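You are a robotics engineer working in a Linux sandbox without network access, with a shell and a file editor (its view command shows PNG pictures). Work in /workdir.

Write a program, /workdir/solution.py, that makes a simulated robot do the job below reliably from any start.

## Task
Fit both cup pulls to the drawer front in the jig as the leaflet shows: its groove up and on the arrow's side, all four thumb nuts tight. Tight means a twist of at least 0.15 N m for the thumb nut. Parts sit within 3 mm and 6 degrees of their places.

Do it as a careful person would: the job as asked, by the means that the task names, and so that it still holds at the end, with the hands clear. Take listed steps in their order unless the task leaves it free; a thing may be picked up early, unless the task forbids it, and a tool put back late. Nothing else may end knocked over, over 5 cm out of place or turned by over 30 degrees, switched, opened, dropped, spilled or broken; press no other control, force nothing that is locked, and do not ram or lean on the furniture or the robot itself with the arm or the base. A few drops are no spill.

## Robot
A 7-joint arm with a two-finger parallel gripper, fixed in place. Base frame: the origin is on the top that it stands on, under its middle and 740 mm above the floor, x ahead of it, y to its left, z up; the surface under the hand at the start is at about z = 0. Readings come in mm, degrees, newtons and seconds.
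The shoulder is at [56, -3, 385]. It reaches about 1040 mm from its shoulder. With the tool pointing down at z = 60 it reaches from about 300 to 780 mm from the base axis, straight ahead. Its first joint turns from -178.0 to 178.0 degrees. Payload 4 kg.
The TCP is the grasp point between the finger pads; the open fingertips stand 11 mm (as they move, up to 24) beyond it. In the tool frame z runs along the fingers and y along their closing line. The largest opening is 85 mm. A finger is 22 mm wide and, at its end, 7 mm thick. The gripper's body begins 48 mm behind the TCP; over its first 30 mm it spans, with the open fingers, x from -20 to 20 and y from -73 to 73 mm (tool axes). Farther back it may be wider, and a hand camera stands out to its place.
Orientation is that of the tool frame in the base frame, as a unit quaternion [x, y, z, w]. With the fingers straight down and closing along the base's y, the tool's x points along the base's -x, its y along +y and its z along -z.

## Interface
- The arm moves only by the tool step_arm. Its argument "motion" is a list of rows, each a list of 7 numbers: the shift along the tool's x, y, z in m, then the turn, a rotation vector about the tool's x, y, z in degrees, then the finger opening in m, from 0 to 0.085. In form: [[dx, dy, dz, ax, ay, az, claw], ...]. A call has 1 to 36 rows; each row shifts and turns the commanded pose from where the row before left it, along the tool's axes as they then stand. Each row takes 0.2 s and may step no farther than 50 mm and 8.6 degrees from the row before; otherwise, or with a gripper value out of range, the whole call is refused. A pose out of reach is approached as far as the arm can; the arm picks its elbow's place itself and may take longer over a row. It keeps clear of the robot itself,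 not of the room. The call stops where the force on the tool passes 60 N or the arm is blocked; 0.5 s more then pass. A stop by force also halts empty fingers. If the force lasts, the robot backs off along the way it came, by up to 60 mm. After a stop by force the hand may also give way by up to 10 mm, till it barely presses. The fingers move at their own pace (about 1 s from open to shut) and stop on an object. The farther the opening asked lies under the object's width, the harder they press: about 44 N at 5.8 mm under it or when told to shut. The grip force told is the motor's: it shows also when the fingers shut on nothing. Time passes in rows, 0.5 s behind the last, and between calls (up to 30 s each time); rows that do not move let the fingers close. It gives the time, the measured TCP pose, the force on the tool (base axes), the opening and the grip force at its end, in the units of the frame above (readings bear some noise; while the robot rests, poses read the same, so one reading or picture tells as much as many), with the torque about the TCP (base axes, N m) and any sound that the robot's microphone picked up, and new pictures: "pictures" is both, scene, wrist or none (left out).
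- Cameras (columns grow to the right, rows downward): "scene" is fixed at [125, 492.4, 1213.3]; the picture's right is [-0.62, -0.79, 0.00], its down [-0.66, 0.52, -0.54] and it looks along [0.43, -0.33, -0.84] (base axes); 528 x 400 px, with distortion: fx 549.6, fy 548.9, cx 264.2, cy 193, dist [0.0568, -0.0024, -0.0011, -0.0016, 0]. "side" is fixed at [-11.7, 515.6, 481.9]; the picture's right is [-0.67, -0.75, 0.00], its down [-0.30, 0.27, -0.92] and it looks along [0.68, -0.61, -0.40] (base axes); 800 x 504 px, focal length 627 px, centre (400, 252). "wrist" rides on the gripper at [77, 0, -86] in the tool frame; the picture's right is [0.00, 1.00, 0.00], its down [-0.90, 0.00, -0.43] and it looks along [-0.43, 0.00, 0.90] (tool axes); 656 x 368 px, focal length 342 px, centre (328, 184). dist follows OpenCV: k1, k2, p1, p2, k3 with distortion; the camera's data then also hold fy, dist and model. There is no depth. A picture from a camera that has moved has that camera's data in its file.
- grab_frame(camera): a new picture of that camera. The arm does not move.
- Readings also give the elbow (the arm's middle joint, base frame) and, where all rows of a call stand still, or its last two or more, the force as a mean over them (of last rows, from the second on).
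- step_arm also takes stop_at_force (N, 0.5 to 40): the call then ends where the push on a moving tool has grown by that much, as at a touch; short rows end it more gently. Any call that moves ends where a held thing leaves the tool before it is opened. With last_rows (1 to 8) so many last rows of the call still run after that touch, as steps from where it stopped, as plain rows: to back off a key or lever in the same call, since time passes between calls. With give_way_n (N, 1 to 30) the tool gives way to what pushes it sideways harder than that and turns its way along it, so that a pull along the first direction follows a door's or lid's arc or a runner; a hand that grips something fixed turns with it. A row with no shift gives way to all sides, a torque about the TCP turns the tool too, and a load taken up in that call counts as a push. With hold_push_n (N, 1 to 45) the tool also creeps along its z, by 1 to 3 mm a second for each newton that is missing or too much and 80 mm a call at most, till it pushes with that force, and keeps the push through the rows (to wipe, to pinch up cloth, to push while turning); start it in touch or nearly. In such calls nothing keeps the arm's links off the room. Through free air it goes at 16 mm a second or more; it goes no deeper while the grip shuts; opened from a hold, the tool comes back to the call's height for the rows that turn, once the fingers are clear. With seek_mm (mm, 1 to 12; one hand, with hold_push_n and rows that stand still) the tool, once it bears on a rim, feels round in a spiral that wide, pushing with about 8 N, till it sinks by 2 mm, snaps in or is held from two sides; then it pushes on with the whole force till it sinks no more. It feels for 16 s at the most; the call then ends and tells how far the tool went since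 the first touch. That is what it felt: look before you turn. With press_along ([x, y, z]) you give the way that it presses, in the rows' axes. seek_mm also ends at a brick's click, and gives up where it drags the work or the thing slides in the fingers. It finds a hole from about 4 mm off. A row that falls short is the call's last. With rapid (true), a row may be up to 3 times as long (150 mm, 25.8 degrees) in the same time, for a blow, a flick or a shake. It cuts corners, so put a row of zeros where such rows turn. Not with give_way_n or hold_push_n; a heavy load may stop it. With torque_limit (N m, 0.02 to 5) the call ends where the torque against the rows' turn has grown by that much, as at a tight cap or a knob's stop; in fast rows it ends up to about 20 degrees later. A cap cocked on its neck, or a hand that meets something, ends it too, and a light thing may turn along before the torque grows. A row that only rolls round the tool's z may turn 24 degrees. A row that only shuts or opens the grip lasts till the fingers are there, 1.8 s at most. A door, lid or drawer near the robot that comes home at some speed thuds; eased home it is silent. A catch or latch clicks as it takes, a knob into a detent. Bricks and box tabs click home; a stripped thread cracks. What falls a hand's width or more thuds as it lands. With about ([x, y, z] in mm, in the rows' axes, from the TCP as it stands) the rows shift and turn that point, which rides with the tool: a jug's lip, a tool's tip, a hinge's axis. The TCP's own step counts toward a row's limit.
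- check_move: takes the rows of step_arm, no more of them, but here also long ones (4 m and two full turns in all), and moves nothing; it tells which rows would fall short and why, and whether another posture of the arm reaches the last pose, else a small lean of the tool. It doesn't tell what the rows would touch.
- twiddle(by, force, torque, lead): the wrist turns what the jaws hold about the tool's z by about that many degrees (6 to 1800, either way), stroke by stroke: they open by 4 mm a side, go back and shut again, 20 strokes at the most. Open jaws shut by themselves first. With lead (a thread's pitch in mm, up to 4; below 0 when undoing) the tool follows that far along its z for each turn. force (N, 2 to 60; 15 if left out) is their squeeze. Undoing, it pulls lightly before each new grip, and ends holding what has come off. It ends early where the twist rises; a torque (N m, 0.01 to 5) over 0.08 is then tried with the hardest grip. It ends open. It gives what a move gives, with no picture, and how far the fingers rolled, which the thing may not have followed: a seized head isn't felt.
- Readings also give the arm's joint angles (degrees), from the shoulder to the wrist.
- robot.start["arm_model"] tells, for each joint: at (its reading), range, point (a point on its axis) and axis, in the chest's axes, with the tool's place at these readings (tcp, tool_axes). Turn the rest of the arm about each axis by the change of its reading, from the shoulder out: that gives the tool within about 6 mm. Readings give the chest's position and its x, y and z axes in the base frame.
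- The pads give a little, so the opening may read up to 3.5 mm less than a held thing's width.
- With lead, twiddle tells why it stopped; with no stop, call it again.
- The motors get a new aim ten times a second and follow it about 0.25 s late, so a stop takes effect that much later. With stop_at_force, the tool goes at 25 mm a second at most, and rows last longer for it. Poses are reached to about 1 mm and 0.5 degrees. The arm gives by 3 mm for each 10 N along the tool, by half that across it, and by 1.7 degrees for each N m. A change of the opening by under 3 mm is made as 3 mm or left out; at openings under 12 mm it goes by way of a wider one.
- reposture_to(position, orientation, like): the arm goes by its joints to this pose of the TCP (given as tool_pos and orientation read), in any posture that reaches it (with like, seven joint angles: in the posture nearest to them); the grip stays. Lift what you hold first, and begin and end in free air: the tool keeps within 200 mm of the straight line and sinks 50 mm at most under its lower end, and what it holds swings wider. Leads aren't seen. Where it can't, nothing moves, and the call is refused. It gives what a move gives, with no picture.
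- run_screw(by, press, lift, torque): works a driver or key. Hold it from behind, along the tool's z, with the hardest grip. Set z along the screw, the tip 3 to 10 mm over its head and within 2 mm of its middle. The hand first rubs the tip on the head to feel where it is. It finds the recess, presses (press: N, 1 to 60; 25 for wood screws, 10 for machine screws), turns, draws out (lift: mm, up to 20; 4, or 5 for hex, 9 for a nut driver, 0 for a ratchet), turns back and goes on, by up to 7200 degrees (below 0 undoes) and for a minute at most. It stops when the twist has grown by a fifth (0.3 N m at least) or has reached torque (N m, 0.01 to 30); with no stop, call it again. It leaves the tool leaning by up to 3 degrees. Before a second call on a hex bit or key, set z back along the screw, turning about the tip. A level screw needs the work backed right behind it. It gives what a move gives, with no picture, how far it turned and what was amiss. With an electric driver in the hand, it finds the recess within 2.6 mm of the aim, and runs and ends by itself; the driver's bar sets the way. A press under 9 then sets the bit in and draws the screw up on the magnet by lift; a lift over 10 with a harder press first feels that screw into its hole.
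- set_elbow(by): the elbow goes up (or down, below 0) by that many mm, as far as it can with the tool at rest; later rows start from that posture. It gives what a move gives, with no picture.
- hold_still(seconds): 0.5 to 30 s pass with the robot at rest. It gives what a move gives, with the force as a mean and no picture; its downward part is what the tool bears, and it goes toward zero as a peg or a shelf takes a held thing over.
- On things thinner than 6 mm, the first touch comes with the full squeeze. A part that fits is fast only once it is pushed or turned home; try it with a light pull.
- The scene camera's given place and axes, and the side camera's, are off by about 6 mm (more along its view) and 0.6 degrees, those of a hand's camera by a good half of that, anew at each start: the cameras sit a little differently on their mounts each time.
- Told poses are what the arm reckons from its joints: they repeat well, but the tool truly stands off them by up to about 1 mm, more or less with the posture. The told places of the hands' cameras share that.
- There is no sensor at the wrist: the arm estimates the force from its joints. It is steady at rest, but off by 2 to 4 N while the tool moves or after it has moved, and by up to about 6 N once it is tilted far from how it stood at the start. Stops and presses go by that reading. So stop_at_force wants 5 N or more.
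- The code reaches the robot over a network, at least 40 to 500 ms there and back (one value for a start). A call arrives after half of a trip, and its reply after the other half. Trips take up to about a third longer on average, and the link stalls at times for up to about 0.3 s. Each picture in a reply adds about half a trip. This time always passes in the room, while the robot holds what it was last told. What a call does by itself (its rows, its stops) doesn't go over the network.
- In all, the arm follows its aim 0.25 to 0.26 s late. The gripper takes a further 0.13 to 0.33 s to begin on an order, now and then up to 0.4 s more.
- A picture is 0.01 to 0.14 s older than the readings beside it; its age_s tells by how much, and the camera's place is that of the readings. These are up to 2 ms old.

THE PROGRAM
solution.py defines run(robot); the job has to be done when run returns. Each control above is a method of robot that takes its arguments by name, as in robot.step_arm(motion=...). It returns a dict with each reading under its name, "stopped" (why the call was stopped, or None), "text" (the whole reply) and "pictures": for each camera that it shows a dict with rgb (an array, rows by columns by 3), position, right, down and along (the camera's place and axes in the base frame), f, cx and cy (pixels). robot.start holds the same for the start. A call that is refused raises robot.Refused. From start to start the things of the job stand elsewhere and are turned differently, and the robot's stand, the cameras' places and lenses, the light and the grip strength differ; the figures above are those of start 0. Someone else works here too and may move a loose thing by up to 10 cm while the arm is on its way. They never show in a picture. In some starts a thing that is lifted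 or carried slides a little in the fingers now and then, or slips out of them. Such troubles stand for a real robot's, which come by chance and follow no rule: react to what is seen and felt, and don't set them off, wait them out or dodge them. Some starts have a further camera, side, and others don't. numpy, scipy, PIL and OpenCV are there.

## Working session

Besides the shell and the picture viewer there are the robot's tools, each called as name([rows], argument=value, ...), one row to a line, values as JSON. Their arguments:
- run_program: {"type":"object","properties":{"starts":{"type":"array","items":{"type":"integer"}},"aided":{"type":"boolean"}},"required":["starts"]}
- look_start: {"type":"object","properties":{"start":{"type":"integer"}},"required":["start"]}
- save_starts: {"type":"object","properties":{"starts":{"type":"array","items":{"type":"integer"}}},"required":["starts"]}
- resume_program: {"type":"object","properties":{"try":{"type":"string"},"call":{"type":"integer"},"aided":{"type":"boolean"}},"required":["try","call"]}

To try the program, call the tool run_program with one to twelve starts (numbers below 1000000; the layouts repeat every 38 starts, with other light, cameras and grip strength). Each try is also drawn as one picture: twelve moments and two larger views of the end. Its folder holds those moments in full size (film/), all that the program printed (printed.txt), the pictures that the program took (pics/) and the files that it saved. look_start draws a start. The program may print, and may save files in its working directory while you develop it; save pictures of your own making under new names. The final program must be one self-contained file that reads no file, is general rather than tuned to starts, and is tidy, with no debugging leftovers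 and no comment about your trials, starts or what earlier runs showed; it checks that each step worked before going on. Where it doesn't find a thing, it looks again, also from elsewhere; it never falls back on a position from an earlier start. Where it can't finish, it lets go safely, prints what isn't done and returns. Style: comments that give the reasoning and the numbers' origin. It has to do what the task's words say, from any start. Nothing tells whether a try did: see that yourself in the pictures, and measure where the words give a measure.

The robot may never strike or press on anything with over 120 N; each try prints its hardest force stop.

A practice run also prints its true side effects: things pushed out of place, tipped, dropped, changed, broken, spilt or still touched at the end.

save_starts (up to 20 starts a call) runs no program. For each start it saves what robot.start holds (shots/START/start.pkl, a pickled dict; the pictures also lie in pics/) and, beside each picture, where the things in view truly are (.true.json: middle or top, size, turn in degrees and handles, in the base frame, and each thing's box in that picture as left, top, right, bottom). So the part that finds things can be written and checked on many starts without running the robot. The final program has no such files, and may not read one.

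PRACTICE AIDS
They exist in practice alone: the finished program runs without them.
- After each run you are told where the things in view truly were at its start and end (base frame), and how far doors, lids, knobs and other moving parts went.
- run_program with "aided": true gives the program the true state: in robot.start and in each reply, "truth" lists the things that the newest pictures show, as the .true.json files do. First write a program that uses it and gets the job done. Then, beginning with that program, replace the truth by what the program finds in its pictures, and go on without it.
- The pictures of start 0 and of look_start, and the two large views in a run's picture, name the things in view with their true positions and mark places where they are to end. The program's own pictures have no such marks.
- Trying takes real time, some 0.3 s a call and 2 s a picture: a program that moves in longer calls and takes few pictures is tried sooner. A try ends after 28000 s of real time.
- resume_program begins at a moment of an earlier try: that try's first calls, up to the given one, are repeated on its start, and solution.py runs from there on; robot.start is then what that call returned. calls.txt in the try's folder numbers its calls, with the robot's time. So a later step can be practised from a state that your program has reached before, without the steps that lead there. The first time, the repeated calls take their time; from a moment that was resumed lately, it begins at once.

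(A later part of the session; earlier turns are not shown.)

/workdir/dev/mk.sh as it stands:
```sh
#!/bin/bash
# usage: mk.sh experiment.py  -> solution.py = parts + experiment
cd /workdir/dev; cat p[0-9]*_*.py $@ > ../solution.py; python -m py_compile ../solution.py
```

```bash
cd /workdir/dev; cat p7_bench.py
```

```text
# ------------------------------------------------------------------ looking and getting about

# A part in the hand: its kind, the grip, and the tool's pose in its frame.
Held = namedtuple("Held", "kind grip tool")

# Spots in the jig's frame for the camera to sweep: along the mat, then round about it.
ALONG_MAT = [(x, 20, MAT_Z) for x in (265, 90, -90, -265)]
ROUND_ABOUT = [(x, y, MAT_Z) for y, xs in ((-110, (-350, -180, 0, 180, 350)),
                                           (130, (350, 180, 0, -180, -350))) for x in xs]


class Bench:
    """Knows where the kit's things are, keeps that up to date and takes the hand round them."""

    def __init__(self, robot):
        self.arm = Arm(robot)
        self.mount, self.balance = NOMINAL_MOUNT, np.ones(3)
        self.jig, self.held, self.rests = None, None, []
        self.loose = {kind: [] for kind in KINDS}
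        self.fitted = {}
        self.misses = []       # where a part was sought or reached for in vain

    def room(self, without=None):
        room = Room(self.jig)
        for rest in self.rests:
            room.add(rest, CRADLE)
        for kind, pose in [*((place.kind, pose) for place, pose in self.fitted.items()),
                           *((kind, pose) for kind in KINDS for pose in self.loose[kind])]:
            if pose is not without:
                room.add(pose, kind.bodies)
        return room

    def move(self, *goals, **options):
        """A move through free air, which nothing should stop."""
        if not self.arm.move(*goals, **options):
            raise Setback(f"a move fell short ({self.arm.reply['stopped'] or 'out of reach'})")

    def look(self, *goals, **options):
        """A picture at the end of a move, once the arm has come to rest."""
        self.move(*goals, still=2, pictures="wrist", **options)
        self.arm.rest(0.5)
        return View(self.arm.reply, self.mount, self.balance)

    def go(self, goal, claw=None):
        """Goes to a pose, no higher than clears all that is known, and looks from there."""
        arm, room = self.arm, self.room()
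        # An elbow that has swung far out stays there, and the last joint then runs out of range.
        if abs(arm.reply["joint angles"][2]) > 45:
            arm.straighten()
        way = way_between(arm.aim, goal)
        points, clear = np.vstack([hand_points(round(arm.width)), hand_points(OPEN)]), 25
        if self.held:
            load = carry(inverse(self.held.tool), filled(self.held.kind.points, 6))
            points, clear = np.vstack([hand_points(self.held.grip.width), load]), 14
        least = np.array([pose[2, 3] + clear - room.gap(carry(pose, points), 14) for pose in way])
        least[[0, -1]] = np.maximum(least[[0, -1]], (arm.aim[2, 3], goal[2, 3]))
        # It climbs and sinks by 45 degrees at most, since the arm cuts sharper corners.
        along = np.cumsum([0, *map(beside_by, way, way[1:])])
        heights = np.max(least - np.abs(along - along[:, None]), 1)
        heights = np.maximum(heights, min(arm.aim[2, 3], goal[2, 3]))
        way = [raised(pose, z - pose[2, 3]) for pose, z in zip(way, heights)]
        if heights[0] > arm.aim[2, 3] + 1:
            self.move(way[0], step=25)
        return self.look(*way[1:], way[-1], goal, claw=claw, step=32)

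    def viewpoints(self, pose, distance, asides):
        """Tool poses within reach that look at a spot, each with a cost: the hand should be
        upright, at that distance, and as far aside as first asked."""
        for further, lean, (rank, aside) in itertools.product((0, 30, 70, 130), range(-30, 56, 5),
                                                              enumerate(asides)):
            far, tool = distance + further, hand(0, 0, 0, bearing_of(pose), lean)
            # A little above the picture's middle, which keeps the spot clear of the fingers.
            spot = carry(tool @ self.mount, (aside * far, -0.1 * far, far))
            tool = shift(*pose[:3, 3] - spot) @ tool
            if reachable(tool):
                yield abs(lean) + further + 20 * rank, tool

    def look_from(self, viewpoints):
        room = self.room()
        for _, tool in sorted(viewpoints, key=lambda viewpoint: viewpoint[0]):
            if room.gap(carry(tool, hand_points(OPEN)), 14) > 26:
                return self.go(tool, OPEN)
        return None

    def look_at(self, pose, distance):
        return self.look_from(self.viewpoints(pose, distance, [0]))

    def look_closely(self, part, distance, slant, earlier):
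        """Looks at a part past all that may hide it, and 36 degrees off the earlier views."""
        room, viewpoints = self.room(without=part), []
        for cost, tool in self.viewpoints(part, distance, (-0.35, 0.35, 0)):
            eye = (tool @ self.mount)[:3, 3]
            sight = (eye - part[:3, 3]) / np.linalg.norm(eye - part[:3, 3])
            cost += 6 * max(math.degrees(math.acos(abs(sight @ part[:3, 2]))) - slant, 0)
            for view in earlier:
                parallax = np.linalg.norm(eye - view.camera[:3, 3]) / distance
                cost += 2 * max(36 - math.degrees(parallax), 0)
            viewpoints.append((cost + 150 * max(room.hidden(part, eye) - 0.25, 0), tool))
        return self.look_from(viewpoints)

    def overlook(self):
        """Pictures from high above the leaflet: over the middle of the arm's reach, then round
        about it."""
        self.arm.straighten()
        for x, y in ((0, 0), (80, 130), (80, -130), (-70, -200), (-70, 200), (180, 0)):
            yield self.look(shift(x, y) @ ABOVE, claw=OPEN)

    def find_jig(self):
        for view in self.overlook():
            self.jig = find_jig(view)
            if self.jig is not None:
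                return view
        raise Setback("the jig isn't to be seen")

    def shift_jig(self, old, new):
        """The jig stands loose.  If it is seen to have shifted by more than a fit may err, all
        that is in it has gone along."""
        if beside_by(new, old) > 1.5 or apart(new, old)[1] > 0.7:
            change = flat(*new[:2, 3], 0, yaw_of(new)) @ inverse(flat(*old[:2, 3], 0, yaw_of(old)))
            self.jig = change @ self.jig
            self.fitted = {place: change @ pose for place, pose in self.fitted.items()}

    def follow_jig(self):
        """Looks whether the jig is still in its place, and else seeks it from above."""
        front = self.fitted.get(FRONT_PLACE)
        old, edges = (self.jig, JIG_EDGES) if front is None else (front, front_edges)

        def guesses():
            yield old
            for view in self.overlook():
                for pose in [find_jig(view)] if front is None else find_front(view, [front]):
                    if pose is not None:
                        yield (shift(*(pose - old)[:2, 3]) @ old
                               @ turn(z=wrap(yaw_of(pose) - yaw_of(old), 180)))

        for guess in guesses():
            views = [view for x in (-100, 100) if (view := self.look_at(guess @ shift(x), 230))]
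            for view, (place, pose) in itertools.product(views, self.fitted.items()):
                if front is None or isinstance(place.kind, Disc):
                    view.hide(carry(guess @ inverse(old) @ pose, place.kind.points), 1)
            new, share, _ = fit_pose(views, edges, guess, (4, 4, 0, 0, 0, 1.5), FAR)
            if share > 0.55:
                return self.shift_jig(old, new)

    def calibrate(self, first):
        """The camera sits some mm off its told place, more than the parts' play.  Its true
        mount and the jig's pose are fitted together to the jig's blocks, seen from seven poses."""
        x, y, z = self.jig[:3, 3]
        tools = [hand(x, y, z + 200), *(hand(x, y, z + 150, yaw) for yaw in (-90, 0, 90)),
                 *(hand(x + by, y, z + 125, lean=35) for by in (-75, 75))]
        replies = []
        for tool in filter(reachable, tools):
            self.look(tool)
            replies.append(self.arm.reply)
        views = [first, *(View(reply, margin=8) for reply in replies)]

        def mount(values):
            return frame(values[:3]) @ NOMINAL_MOUNT @ frame(turn=values[3:6])

        def jig(values):
            return self.jig @ frame(values[6:9], values[9:])

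        def placer(view):
            return lambda values: inverse(view.tool @ mount(values)) @ jig(values)

        values, support = fit([(view, JIG_EDGES, placer(view)) for view in views],
                              (3, 3, 5, 0.5, 0.5, 0.5, 4, 4, 6, 0.03, 0.03, 1), (18, 14, *FAR))
        in_sight, agree = np.sum(support, 0)
        if agree < 0.6 * in_sight or len(views) < 5:
            raise Setback("the pictures of the jig don't agree")
        self.mount, self.jig = mount(values), jig(values)
        # The mat beside the jig is grey, which gives the white balance.
        beside_jig = carry(self.jig, box([side * x for side in (-1, 1) for x in range(170, 200, 5)],
                                         range(-30, 31, 5), (MAT_Z,)))
        grey = np.median(np.vstack([colours_at(view, beside_jig) for view in views]), 0)
        self.balance = grey.mean() / grey
        side = arrow_side([View(reply, self.mount, self.balance) for reply in replies], self.jig)
        if not side:
            raise Setback("the jig's arrow isn't to be seen")
        self.jig = self.jig @ turn(z=90 - 90 * side)

    def scan(self, kind, view):
        """Brings the list of a kind's loose parts up to date with a picture."""
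        if view is None:
            return []
        for place, pose in self.fitted.items():
            if place.kind is kind:
                view.hide(carry(pose, kind.points))
        found = list(filter(in_front, kind.find(view, self.jig)))
        self.loose[kind] = found + [pose for pose in self.loose[kind] if not view.shows(pose)
                                    and all(beside_by(pose, other) > 15 for other in found)]
        if kind is PULLS:
            # The jig's own cradles look the same, only higher.
            known = [*self.rests, *(self.jig @ shift(x) for x in (*POCKETS, 0))]
            self.rests += [rest for rest in find_rests(view, self.jig[2, 3] + REST_Z)
                           if all(beside_by(rest, other) > 70 for other in known)]
        return found

    def survey(self):
        self.calibrate(self.find_jig())
        for spot in ALONG_MAT:
            view = self.look_at(self.jig @ shift(*spot), 310)
            for kind in KINDS:
                self.scan(kind, view)

    def hints(self, kind, near):
        """Where loose parts may lie: where they were last seen, the near and level ones on the
        mat first, and then wherever one turns up as the camera sweeps the table."""
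        def bother(pose):
            at = (inverse(self.jig) @ pose)[:3, 3]
            off_mat = np.any((at < MAT.min(0))[:2] | (at > MAT.max(0))[:2])
            return beside_by(pose, near) * (1 + tilt_of(pose) / 90
                                            + 5 * (off_mat + self.misses_at(pose)))

        tried = []
        for spot in (None, *ALONG_MAT, *ROUND_ABOUT):
            if spot:
                self.scan(kind, self.look_at(self.jig @ shift(*spot), 270))
            while untried := [pose for pose in self.loose[kind]
                              if all(beside_by(pose, other) > 8 for other in tried)]:
                tried.append(min(untried, key=bother))
                yield tried[-1]

    def measure(self, kind, hint):
        """The pose of the loose part near a hint, and the two views that it was fitted to.  If
        a pair of views doesn't show it, a further one is taken from elsewhere."""
        # The front stands on its end only as it was set down, and is hardly seen from above.
        if kind is FRONTS and abs(hint[2, 0]) > 0.99 and not self.misses_at(hint):
            return hint, []
        views, guesses = [], [hint, raised(hint, -5)]
        for farther in np.array((1.0, 1.0, 1.2, 0.9)) + 0.07 * self.misses_at(hint):
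            view = self.look_closely(hint, farther * kind.distance, kind.slant, views)
            if view is None:
                break
            views.append(view)
            near = [pose for pose in self.scan(kind, view)
                    if beside_by(pose, hint) < 30 + kind.spacing]
            if near:
                # One view tells the line of sight well, but hardly the height.
                hint = min(near, key=lambda pose: beside_by(pose, hint))
                guesses += [view.along_sight(hint, rise) for rise in (0, -6, 6, -12, 12)]
            # A nut on a stud has been put there the right way up.
            likely = [pose for guess in guesses for pose in kind.lookalikes(guess)
                      if not (kind is NUTS and tilt_of(pose) > 90 and self.over_stud(pose))]
            for other in views[-2::-1]:
                pose = kind.fit([other, view], likely, (3, 3, 4, 5, 5, 3))
                if pose is not None:
                    self.forget(kind, pose, kind.spacing)
                    self.loose[kind].append(pose)
                    return pose, [other, view]
        self.forget(kind, hint)
        self.misses.append(hint)
        return None, views

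    def over_stud(self, pose):
        return any(beside_by(pose, self.jig @ shift(x, STUD_Y)) < 8 for x in STUDS)

    def misses_at(self, pose):
        return sum(beside_by(pose, miss) < 6 for miss in self.misses)

    def forget(self, kind, pose, within=12.0):
        self.loose[kind] = [other for other in self.loose[kind] if beside_by(other, pose) > within]

    def sits(self, place, pose, views):
        """Whether a part is at its place.  A pull's play is so small that it is compared with
        the jig's blocks in the same pictures."""
        jig = self.jig
        if place.kind is PULLS and beside_by(pose, place.pose(jig)) < 8:
            for view in views:
                view.hide(carry(pose, PULL), 1)
            seen, share, _ = fit_pose(views, JIG_EDGES, jig, (2, 2, 1, 0.2, 0.2, 0.5), FAR)
            if share > 0.55:
                self.shift_jig(jig, seen)
                jig = seen
        off = inverse(place.pose(jig)) @ pose
        tilts = np.degrees(np.arctan2(np.abs(off[1::-1, 2]), off[2, 2]))
        misses = (*np.abs(off[:2, 3]), off[2, 3], *tilts, abs(yaw_of(off)))
        return off[2, 3] > -5 and all(np.less(misses, place.kind.play))

    def doubt(self, place):
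        """Has a fitted part measured anew."""
        if place in self.fitted:
            self.loose[place.kind].append(self.fitted.pop(place))
```

```bash
cd /workdir/dev; cat p8_job.py; cat xl.py x9.py x13.py
```

```text
# ------------------------------------------------------------------ the job

TRIES = 6         # at each step
MOVES = 5         # of a part in one try: a nut that lies upside down needs three
TOUCH = 6.0       # N; the arm's estimate of the force is off by up to 4 N
SQUEEZE = 40.0    # N; about the hardest grip
TWIST = 0.3       # N m; twice what the task asks for
PROOF = 0.165     # N m; a tenth over it, for a hand that is too weak for more
# N m for each newton of grip.  At 0.01 the pads slide round a nut without telling.
PAD_HOLD = 0.0085

# Points that cover a disc of 3.5 mm evenly (a sunflower's pattern), to be run through in twos.
STROKES = np.array([(1.2 + 0.1 * k) * np.array((math.sin(2.4 * k), math.cos(2.4 * k)))
                    for k in range(24)]).reshape(-1, 2, 2)


class Job:
    def __init__(self, robot):
        self.bench = Bench(robot)
        self.arm = self.bench.arm
        self.tight, self.tried_again = set(), set()

    # -------------------------------------------------------------- taking a part

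    def reach_for(self, kind, pose, tool, grip):
        """Brings the open fingers round a part; gives how far the tool stands off its aim."""
        bench = self.bench
        view = bench.go(tool @ shift(z=-grip.back), grip.opening)
        # A last look from close by, since it may have been moved while the arm was on its way.
        # If it has been measured there anew after such a miss, it is only hard to see from here.
        seen, share, _ = fit_pose([view], kind.edges, pose, (2, 2, 0, 0, 0, 2), FAR[1:],
                                  shift(*pose[:3, 3]))
        if share > 0.5 and beside_by(seen, pose) < 3:
            tool = shift(*(seen - pose)[:3, 3]) @ tool
        elif not bench.misses_at(pose):
            bench.misses.append(pose)
            raise Setback(f"the {kind.name} isn't seen where it was")
        return self.close_in(kind, tool, grip)

    def close_in(self, kind, tool, grip):
        """Goes the last bit, ready to stop at a touch."""
        self.arm.move(tool @ shift(z=2 - grip.back), tool, claw=grip.opening, step=5, still=1,
                      stop_at_force=TOUCH)
        off = (inverse(tool) @ self.arm.pose)[:3, 3]
        if off[2] < -2:
            self.bench.move(tool @ shift(z=-grip.back), step=8)
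            raise Setback(f"the fingers met something on their way to the {kind.name}")
        return off

    def take(self, kind, pose, part, grip):
        bench, arm = self.bench, self.arm
        off = self.reach_for(kind, pose, part @ grip.pose, grip)
        if not least_width(grip) < arm.grip(0) < grip.width + 2:
            arm.grip(grip.opening)
            bench.move(arm.pose @ shift(z=-grip.back), step=8)
            bench.misses.append(pose)
            raise Setback(f"the fingers didn't close on the {kind.name} as meant")
        bench.forget(kind, pose)
        # The fingers have centred it between them.
        bench.held = Held(kind, grip, grip.pose @ shift(off[0], 0, off[2]))
        bench.move(raised(arm.aim, 12), step=4)

    def has_slipped_out(self):
        return self.arm.width < least_width(self.bench.held.grip)

    def check_hold(self, view=None):
        """Makes sure of the held part and, with a picture, measures how it lies in the hand.
        Between flat pads it can only slide along them and turn about the closing line."""
        bench, held, kind = self.bench, self.bench.held, self.bench.held.kind
        if self.has_slipped_out():
            raise Setback(f"the {kind.name} has slipped out of the fingers")
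        if view:
            meant = view.tool @ inverse(held.tool)
            axes = shift(*(meant - view.tool)[:3, 3]) @ view.tool
            unslid, *slid = (fit_pose([view], kind.edges, raised(meant, -by), kind.slide, FAR, axes)
                             for by in (0, 4, 8, 12))
            best = max(slid, key=merit)
            pose, share, count = best if merit(best) > 1.2 * merit(unslid) else unslid
            if share > 0.5 and count >= kind.least and view.tells_apart(pose, meant, kind.points):
                bench.held = held._replace(tool=inverse(pose) @ view.tool)
            view.hide(carry(view.tool @ inverse(bench.held.tool), kind.points))

    # -------------------------------------------------------------- putting it down

    def let_go(self):
        """Opens the fingers and draws them back the way they came."""
        bench, held = self.bench, self.bench.held
        bench.loose[held.kind].append(self.arm.pose @ inverse(held.tool))
        self.arm.grip(held.grip.opening)
        bench.held = None
        bench.move(self.arm.pose @ shift(z=-held.grip.back), step=8)

    def lower(self, spot):
        """Brings the held part down on the mat."""
        bench = self.bench
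        self.check_hold(bench.go(raised(spot @ bench.held.tool, 16)))
        self.arm.move(raised(spot @ bench.held.tool, -6), step=3, stop_at_force=TOUCH)

    def seat_of(self, place, views):
        """Where a part's home is, from what it is to go on.  That was measured before; a fit
        from right above it is finer, if the held part doesn't hide too much."""
        bench, kind = self.bench, place.kind
        z = place.pose(bench.jig)[2, 3]
        if kind is PULLS:
            jig, share, _ = fit_pose(views, JIG_EDGES, bench.jig, (2, 2, 0.5, 0, 0, 0.2), FAR)
            return place.pose(jig if share > 0.6 else bench.jig)
        if kind is FRONTS:
            studs = np.vstack([carry(bench.fitted[Place(PULLS, x)],
                                     box((STUD_X, -STUD_X), (STUD_Y,), (0,))) for x in POCKETS])
            along = np.array(STUDS) @ studs
            yaw = math.degrees(math.atan2(along[1], along[0]))
            return flat(*studs.mean(0)[:2], z, yaw) @ shift(y=-HOLE_Y)
        if kind is WASHERS:
            hole = carry(bench.fitted[FRONT_PLACE], (place.x, HOLE_Y, 0))
            mark, edges = flat(*hole[:2], bench.jig[2, 3] + STUD_Z), stud_edges
        else:
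            # Against its washer the stud hardly shows, but the washer is centred within 0.5 mm.
            washer = bench.fitted[Place(WASHERS, place.x)]
            mark, edges = flat(*washer[:2, 3], z - NUT_THICK), WASHER_EDGES
            for view in views:
                view.hide(carry(mark, STUD_OVER_WASHER), 2)
        seen, share, count = fit_pose(views, edges, mark, (2, 2, 0.5, 0, 0, 0), FAR[1:])
        return flat(*(seen if share > 0.55 and count > 24 else mark)[:2, 3], z)

    def rub(self, tool):
        """Rubs the held part about on what it has caught on, 3 mm (about 6 N) into the arm's
        give; tells whether it has sunk.  The strokes are short and each is checked, since
        the jig slides at about that force, and would be dragged along once the part is in."""
        arm = self.arm
        caught = arm.pose[2, 3]
        pressed = raised(tool, caught - 3 - tool[2, 3])
        for strokes in STROKES:
            arm.move(*(shift(x, y) @ pressed for x, y in strokes), step=1.5)
            self.check_hold()
            if arm.pose[2, 3] < caught - 1.3:
                return True
        return False

    def push_home(self, kind, tool):
        """Lowers the held part till it is in, or has caught for good; tells which."""
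        arm = self.arm
        while True:
            arm.move(raised(tool, -kind.press), step=2, stop_at_force=TOUCH)
            self.check_hold()
            if arm.pose[2, 3] - tool[2, 3] < kind.entered:
                return True
            if not self.rub(tool):
                # A pull's pocket is so shallow that it may have been in all along.
                return kind is PULLS and arm.pose[2, 3] - tool[2, 3] < kind.lead_in
            # Its seat has now guided it to the right place.
            tool = shift(*(arm.pose - tool)[:2, 3]) @ tool

    def insert(self, place, end):
        bench, arm, kind = self.bench, self.arm, place.kind
        caught = kind.lead_in - kind.short
        for _ in range(3):
            # High enough for the camera to see the seat past the part, and from two sides.
            views = []
            for aside in (60, 0):
                views.append(bench.go(raised(end @ bench.held.tool, caught + 25) @ shift(y=aside)))
                self.check_hold(views[-1])
            seat = raised(self.seat_of(place, views), kind.short)
            end = min(kind.aspects(seat), key=lambda aspect: apart(aspect, end)[1])
            tool = end @ bench.held.tool
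            if not arm.settle(raised(tool, caught + 4)):
                raise Setback(f"the way to {place} is barred")
            if self.push_home(kind, tool):
                return
            bench.move(raised(arm.pose, 10), step=4)
        raise Setback(f"{place} doesn't go in")

    def next_move(self, place):
        """The nearest loose part that can be brought on towards a place, and how; None once a
        part is seen to sit there."""
        bench, kind = self.bench, place.kind
        home = place.pose(bench.jig)
        for hint in itertools.islice(bench.hints(kind, home), 16):
            found, views = bench.measure(kind, hint)
            if found is None:
                # While its colour shows at the place, no second part may be brought there.
                if (kind is not FRONTS and beside_by(hint, home) < 8
                        and all(kind.has_colour(view, home) for view in views)):
                    bench.loose[kind].append(hint)
                    raise Setback(f"{place} can't be made out")
                continue
            if bench.sits(place, found, views):
                bench.forget(kind, found)
                bench.fitted[place] = kind.levelled(views, found)
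                return None
            pose = kind.levelled(views, found) if tilt_of(found) < kind.tilt_error else found
            room = bench.room(without=found)
            room.add_rails(views, carry(pose, kind.points))
            if way := room.plan(kind, pose, raised(home, kind.short)):
                return pose, *way
            bench.misses.append(pose)
        raise Setback(f"no loose {kind.name} can be found and taken")

    def fit_part(self, place):
        for _ in range(MOVES):
            move = self.next_move(place)
            if move is None:
                return
            pose, part, grip, end, last = move
            self.take(place.kind, pose, part, grip)
            if last:
                self.insert(place, end)
            else:
                self.lower(end)
            self.let_go()
        raise Setback(f"{place} doesn't come to sit right")

    # -------------------------------------------------------------- tightening

    def twist(self, nut, travel):
        """Turns a nut down its stud until it resists; tells whether that was with twist enough."""
        bench, arm, grip = self.bench, self.arm, NUTS.grips[0]
        # A stroke rolls the hand by 150 degrees.  It begins half of that off the middle of the
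        # last joint's range, or else the elbow swings far out and drags the work about.
        start = hand(*carry(nut, grip.pose[:3, 3]), bearing_of(nut) + 75)
        self.reach_for(NUTS, nut, start, grip)
        start = arm.aim
        # As far as the thread has to go, and two turns to spare.
        left = 720 + 360 * max(travel, 0) / PITCH
        while True:
            last = left < 30
            torque = PROOF if last else np.clip(PAD_HOLD * arm.strength, PROOF, TWIST)
            reply = arm.use("twiddle", by=float(np.clip(left, 150, 900)), lead=PITCH,
                            torque=float(torque), force=SQUEEZE)
            missed = arm.width < least_width(grip)
            left -= max(reply["fingers rolled"], 100)
            # It ends up to 300 degrees on, so the way back is told by its middle.
            gone = 150 + wrap(rotvec(inverse(start) @ arm.pose)[2] - 150)
            above = raised(start, arm.pose[2, 3] - start[2, 3] + grip.back)
            bench.move(raised(arm.pose, grip.back), above @ turn(z=gone / 2), above, step=8)
            resists = "torque asked" in (reply["stopped"] or "")
            if resists or missed or last:
                return resists
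            self.close_in(NUTS, raised(above, -grip.back), grip)

    def tighten(self, place):
        """A nut is tight if it resists and is down on its washer; higher up it would be jammed."""
        bench = self.bench
        nut, home_z = bench.fitted[place], place.pose(bench.jig)[2, 3]
        bench.doubt(place)
        resists = self.twist(nut, nut[2, 3] - home_z)
        self.fit_part(place)
        if not resists or bench.fitted[place][2, 3] > home_z + 2.5:
            raise Setback(f"{place} hasn't come tight")
        self.tight.add(place)

    # -------------------------------------------------------------- the whole

    def free_hand(self):
        """A part still held is laid on the mat; one that is lost is sought where it fell."""
        bench, held = self.bench, self.bench.held
        if held:
            # Fingers that have just lost a part need a moment to shut.
            self.arm.grip(0)
        if held and self.has_slipped_out():
            bench.loose[held.kind].append(flat(*self.arm.pose[:2, 3], bench.jig[2, 3] + REST_Z))
            bench.held = None
        elif held:
            room = bench.room()
            ends = [(3 * tilt_of(lying) + apart(end, lying)[1], end)
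                    for end, lying in room.spare_poses(held.kind)]
            cost, end = room.best_end(held.grip, ends)
            if cost == math.inf:
                raise Setback(f"there is no room to lay the {held.kind.name} down")
            self.lower(end)
            self.let_go()
            # A front that didn't go on may have met a pull that is askew, or upset it.
            if held.kind is FRONTS:
                for x in POCKETS:
                    bench.doubt(Place(PULLS, x))

    def steps_left(self):
        """In the leaflet's order.  The later nuts draw the parts together, which may ease the
        earlier ones, so all are tried once more."""
        for place in PLACES:
            if place not in self.bench.fitted:
                yield self.fit_part, place
            if place.kind is NUTS and place not in self.tight:
                yield self.tighten, place
        for place in PLACES[-len(STUDS):]:
            if place not in self.tried_again:
                yield self.try_again, place

    def try_again(self, place):
        self.tight.discard(place)
        self.tried_again.add(place)

    def survey(self):
        for _ in range(TRIES):
            try:
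                return self.bench.survey()
            except Setback as setback:
                print(f"Setback: {setback}.")
        raise Setback("the kit isn't to be made out")

    def work(self):
        self.survey()
        failures, upset = Counter(), False
        while step := next(self.steps_left(), None):
            action, place = step
            try:
                if upset:
                    self.free_hand()
                    self.bench.follow_jig()
                    upset = False
                else:
                    action(place)
            except Setback as setback:
                print(f"Setback: {setback}.")
                failures[step] += 1
                if failures[step] == TRIES:
                    raise Setback(f"{TRIES} tries have failed") from None
                upset = True


def run(robot):
    job = Job(robot)
    try:
        job.work()
        print("Done.")
    except Setback as trouble:
        print(f"Stopped: {trouble}.")
        with contextlib.suppress(Setback):
            job.free_hand()
        left = Counter(place.kind.name for place in PLACES if place not in job.bench.fitted)
        print("Not done:", *(f"{count} x {name} to fit," for name, count in left.items()),
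              f"{len(STUDS) - len(job.tight)} x thumb nut to tighten.")
    job.arm.grip(OPEN if job.bench.held else job.arm.claw)
    job.arm.rise()


import pickle as _pickle
import warnings as _w; _w.simplefilter("ignore")
_run = run
_trace = None
def _t(*a):
    _trace.write('#%d ' % _Logged.n + ' '.join(map(str, a)) + '\n'); _trace.flush()
def _F(p, J=None):
    if p is None: return 'None'
    q = p if J is None else inverse(J) @ p
    return '(%.1f %.1f %.1f|%.1f %.1f %.1f)' % (*q[:3, 3], *Rotation.from_matrix(q[:3, :3]).as_euler('ZYX', degrees=True))
def _truth(p, kind):
    T = [t for t in _Logged.last.get('truth', []) if kind.name.split()[-1] in t['name'] and 'jig' not in t['name']]
    if not T or p is None: return ''
    t = min(T, key=lambda t: np.linalg.norm(np.array(t['centre'][:2]) - p[:2, 3]))
    return 'true %d %d %d y%d t%d' % (*t['centre'], t['yaw'], t['tilt'])
def _wrap(cls, name, after):
    f = getattr(cls, name)
    def g(self, *a, **k):
        pre = getattr(getattr(self, 'bench', self), 'held', None)
        out = f(self, *a, **k); after(self, a, out, pre); return out
    setattr(cls, name, g)
_wrap(Bench, 'calibrate', lambda s, a, o, p: _t('jig', _F(s.jig), 'mount', _F(s.mount, NOMINAL_MOUNT)))
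_wrap(Bench, 'survey', lambda s, a, o, p: _t('survey', [len(v) for v in s.loose.values()], len(s.rests)))
_wrap(Bench, 'measure', lambda s, a, o, p: _t('measure', a[0].name.split()[-1], _F(o[0]), _truth(o[0], a[0]) if o[0] is not None else 'hint ' + _F(a[1])))
_wrap(Bench, 'sits', lambda s, a, o, p: beside_by(a[1], a[0].pose(s.jig)) > 20 or _t(' sits', o, _F(a[1], a[0].pose(s.jig))))
_wrap(Room, 'plan', lambda s, a, o, p: (o and o[3]) or _t(' plan', o and ('park', _F(o[2], s.jig))))
_wrap(Bench, 'follow_jig', lambda s, a, o, p: _t('jig', _F(s.jig)))
_wrap(Job, 'take', lambda s, a, o, p: _t(' took', 'lean %.0f roll %.0f' % (lean_of(s.arm.pose), roll_of(s.arm.pose)), 'w', s.arm.width, 'cost', a[3].cost))
_wrap(Job, 'check_hold', lambda s, a, o, p: s.bench.held is p or _t(' SLID', _F(inverse(s.bench.held.tool) @ p.tool)))
_wrap(Job, 'seat_of', lambda s, a, o, p: _t(' seat', _F(o, a[0].pose(s.bench.jig))))
_wrap(Job, 'rub', lambda s, a, o, p: _t(' rub', o))
_wrap(Job, 'insert', lambda s, a, o, p: _t(' in', _F(s.arm.pose @ inverse(s.bench.held.tool), a[0].pose(s.bench.jig))))
_sinit = Setback.__init__
def _si(self, text): _sinit(self, text); _t('SETBACK', text.split('; the comm')[0])
Setback.__init__ = _si
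class _Logged:
    n = -1; last = {}
    def __init__(self, robot):
        self._r = robot; self.start = robot.start; self.Refused = robot.Refused
        self._f = open('log.pkl', 'wb'); self._put('start', {}, robot.start)
    def _put(self, name, kw, r):
        r = dict(r); _Logged.n += 1
        if r.get('pictures'):
            _Logged.last = r
            r['pictures'] = {c: {**p, 'rgb': cv2.imencode('.png', np.ascontiguousarray(p['rgb'][..., :3]))[1]} for c, p in r['pictures'].items() if c == 'wrist'}
        if name == 'twiddle': _t(' twiddle', r.get('fingers rolled'), r.get('stopped'))
        if r.get('heard'): _t(' heard', r['heard'])
        _pickle.dump((name, kw, r), self._f); self._f.flush()
    def __getattr__(self, name):
        def call(**kw):
            try: r = getattr(self._r, name)(**kw)
            except self.Refused as e:
                self._put(name, kw, {'refused': str(e)}); raise
            self._put(name, kw, r); return r
        return call
def run(robot):
    global _trace
    _trace = open('trace.txt', 'w')
    _run(_Logged(robot))

import random as _random
_run9 = run
class _Dropper:
    """dev only: emulates slips at a random way along the carry"""
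    def __init__(self, robot, kinds, most):
        self._r = robot; self.start = robot.start; self.Refused = robot.Refused
        self.rnd = _random.Random(int(sum(robot.start['pictures']['wrist']['rgb'][::7, ::7, 0].ravel().astype(int))) + SALT)
        self.left = None; self.job = None; self.count = Counter(); self.kinds = kinds; self.most = most
    def __getattr__(self, name): return getattr(self._r, name)
    def step_arm(self, motion, **kw):
        held = self.job.bench.held
        if not held: self.left = None
        elif self.left is None:
            n = len(self.job.bench.fitted); self.left = 1e9
            if self.rnd.random() < self.kinds[held.kind.name] and self.count[n] < self.most:
                self.left = self.rnd.uniform(*SPAN); self.n = n
        if held and 'stop_at_force' not in kw and 'hold_push_n' not in kw:
            for k, row in enumerate(motion):
                self.left -= 1000 * np.linalg.norm(row[:3])
                if self.left < 0 and np.linalg.norm(row[:3]) > 0.008:
                    self.count[self.n] += 1; self.left = 1e9
                    rows = [list(r) for r in motion[:k + 2]]
                    for r in rows[max(k - 1, 0):]: r[6] = min((held.grip.width + 14) / 1000, 0.085)
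                    self._r.step_arm(motion=rows, pictures='none')
                    r = dict(self._r.step_arm(motion=[[0.0] * 7] * 2, pictures='none'))
                    r['stopped'] = 'DROP ' + held.kind.name[-4:]
                    return r
        return self._r.step_arm(motion=motion, **kw)
SALT = 0; SPAN = (30, 260)
DROPS = {'pull': 0.7, 'drawer front': 0.7, 'washer': 0.0, 'thumb nut': 0.8}
def _no_twist(self, place): self.tight.add(place)
Job.tighten = _no_twist
_init = Job.__init__
def _init9(self, robot):
    _init(self, robot); robot.job = self
Job.__init__ = _init9
_print = print
def print(*a): _print(' '.join(map(str, a)).replace('Setback: ', '').replace('a move fell short ', ''), end=' ')
def run(robot): _run9(_Dropper(robot, DROPS, 1))

DROPS.update({'pull': 1.0, 'drawer front': 0.0}); SPAN = (20, 400); TRIES = 4; SALT = 1
def _steps(self):
    for place in PLACES[:2]:
        if place not in self.bench.fitted: yield self.fit_part, place
Job.steps_left = _steps
```

```bash
cd /workdir/dev; ./mk.sh xl.py; cp ../solution.py old/sol_041_logged.py
```

```text
(no output)
```

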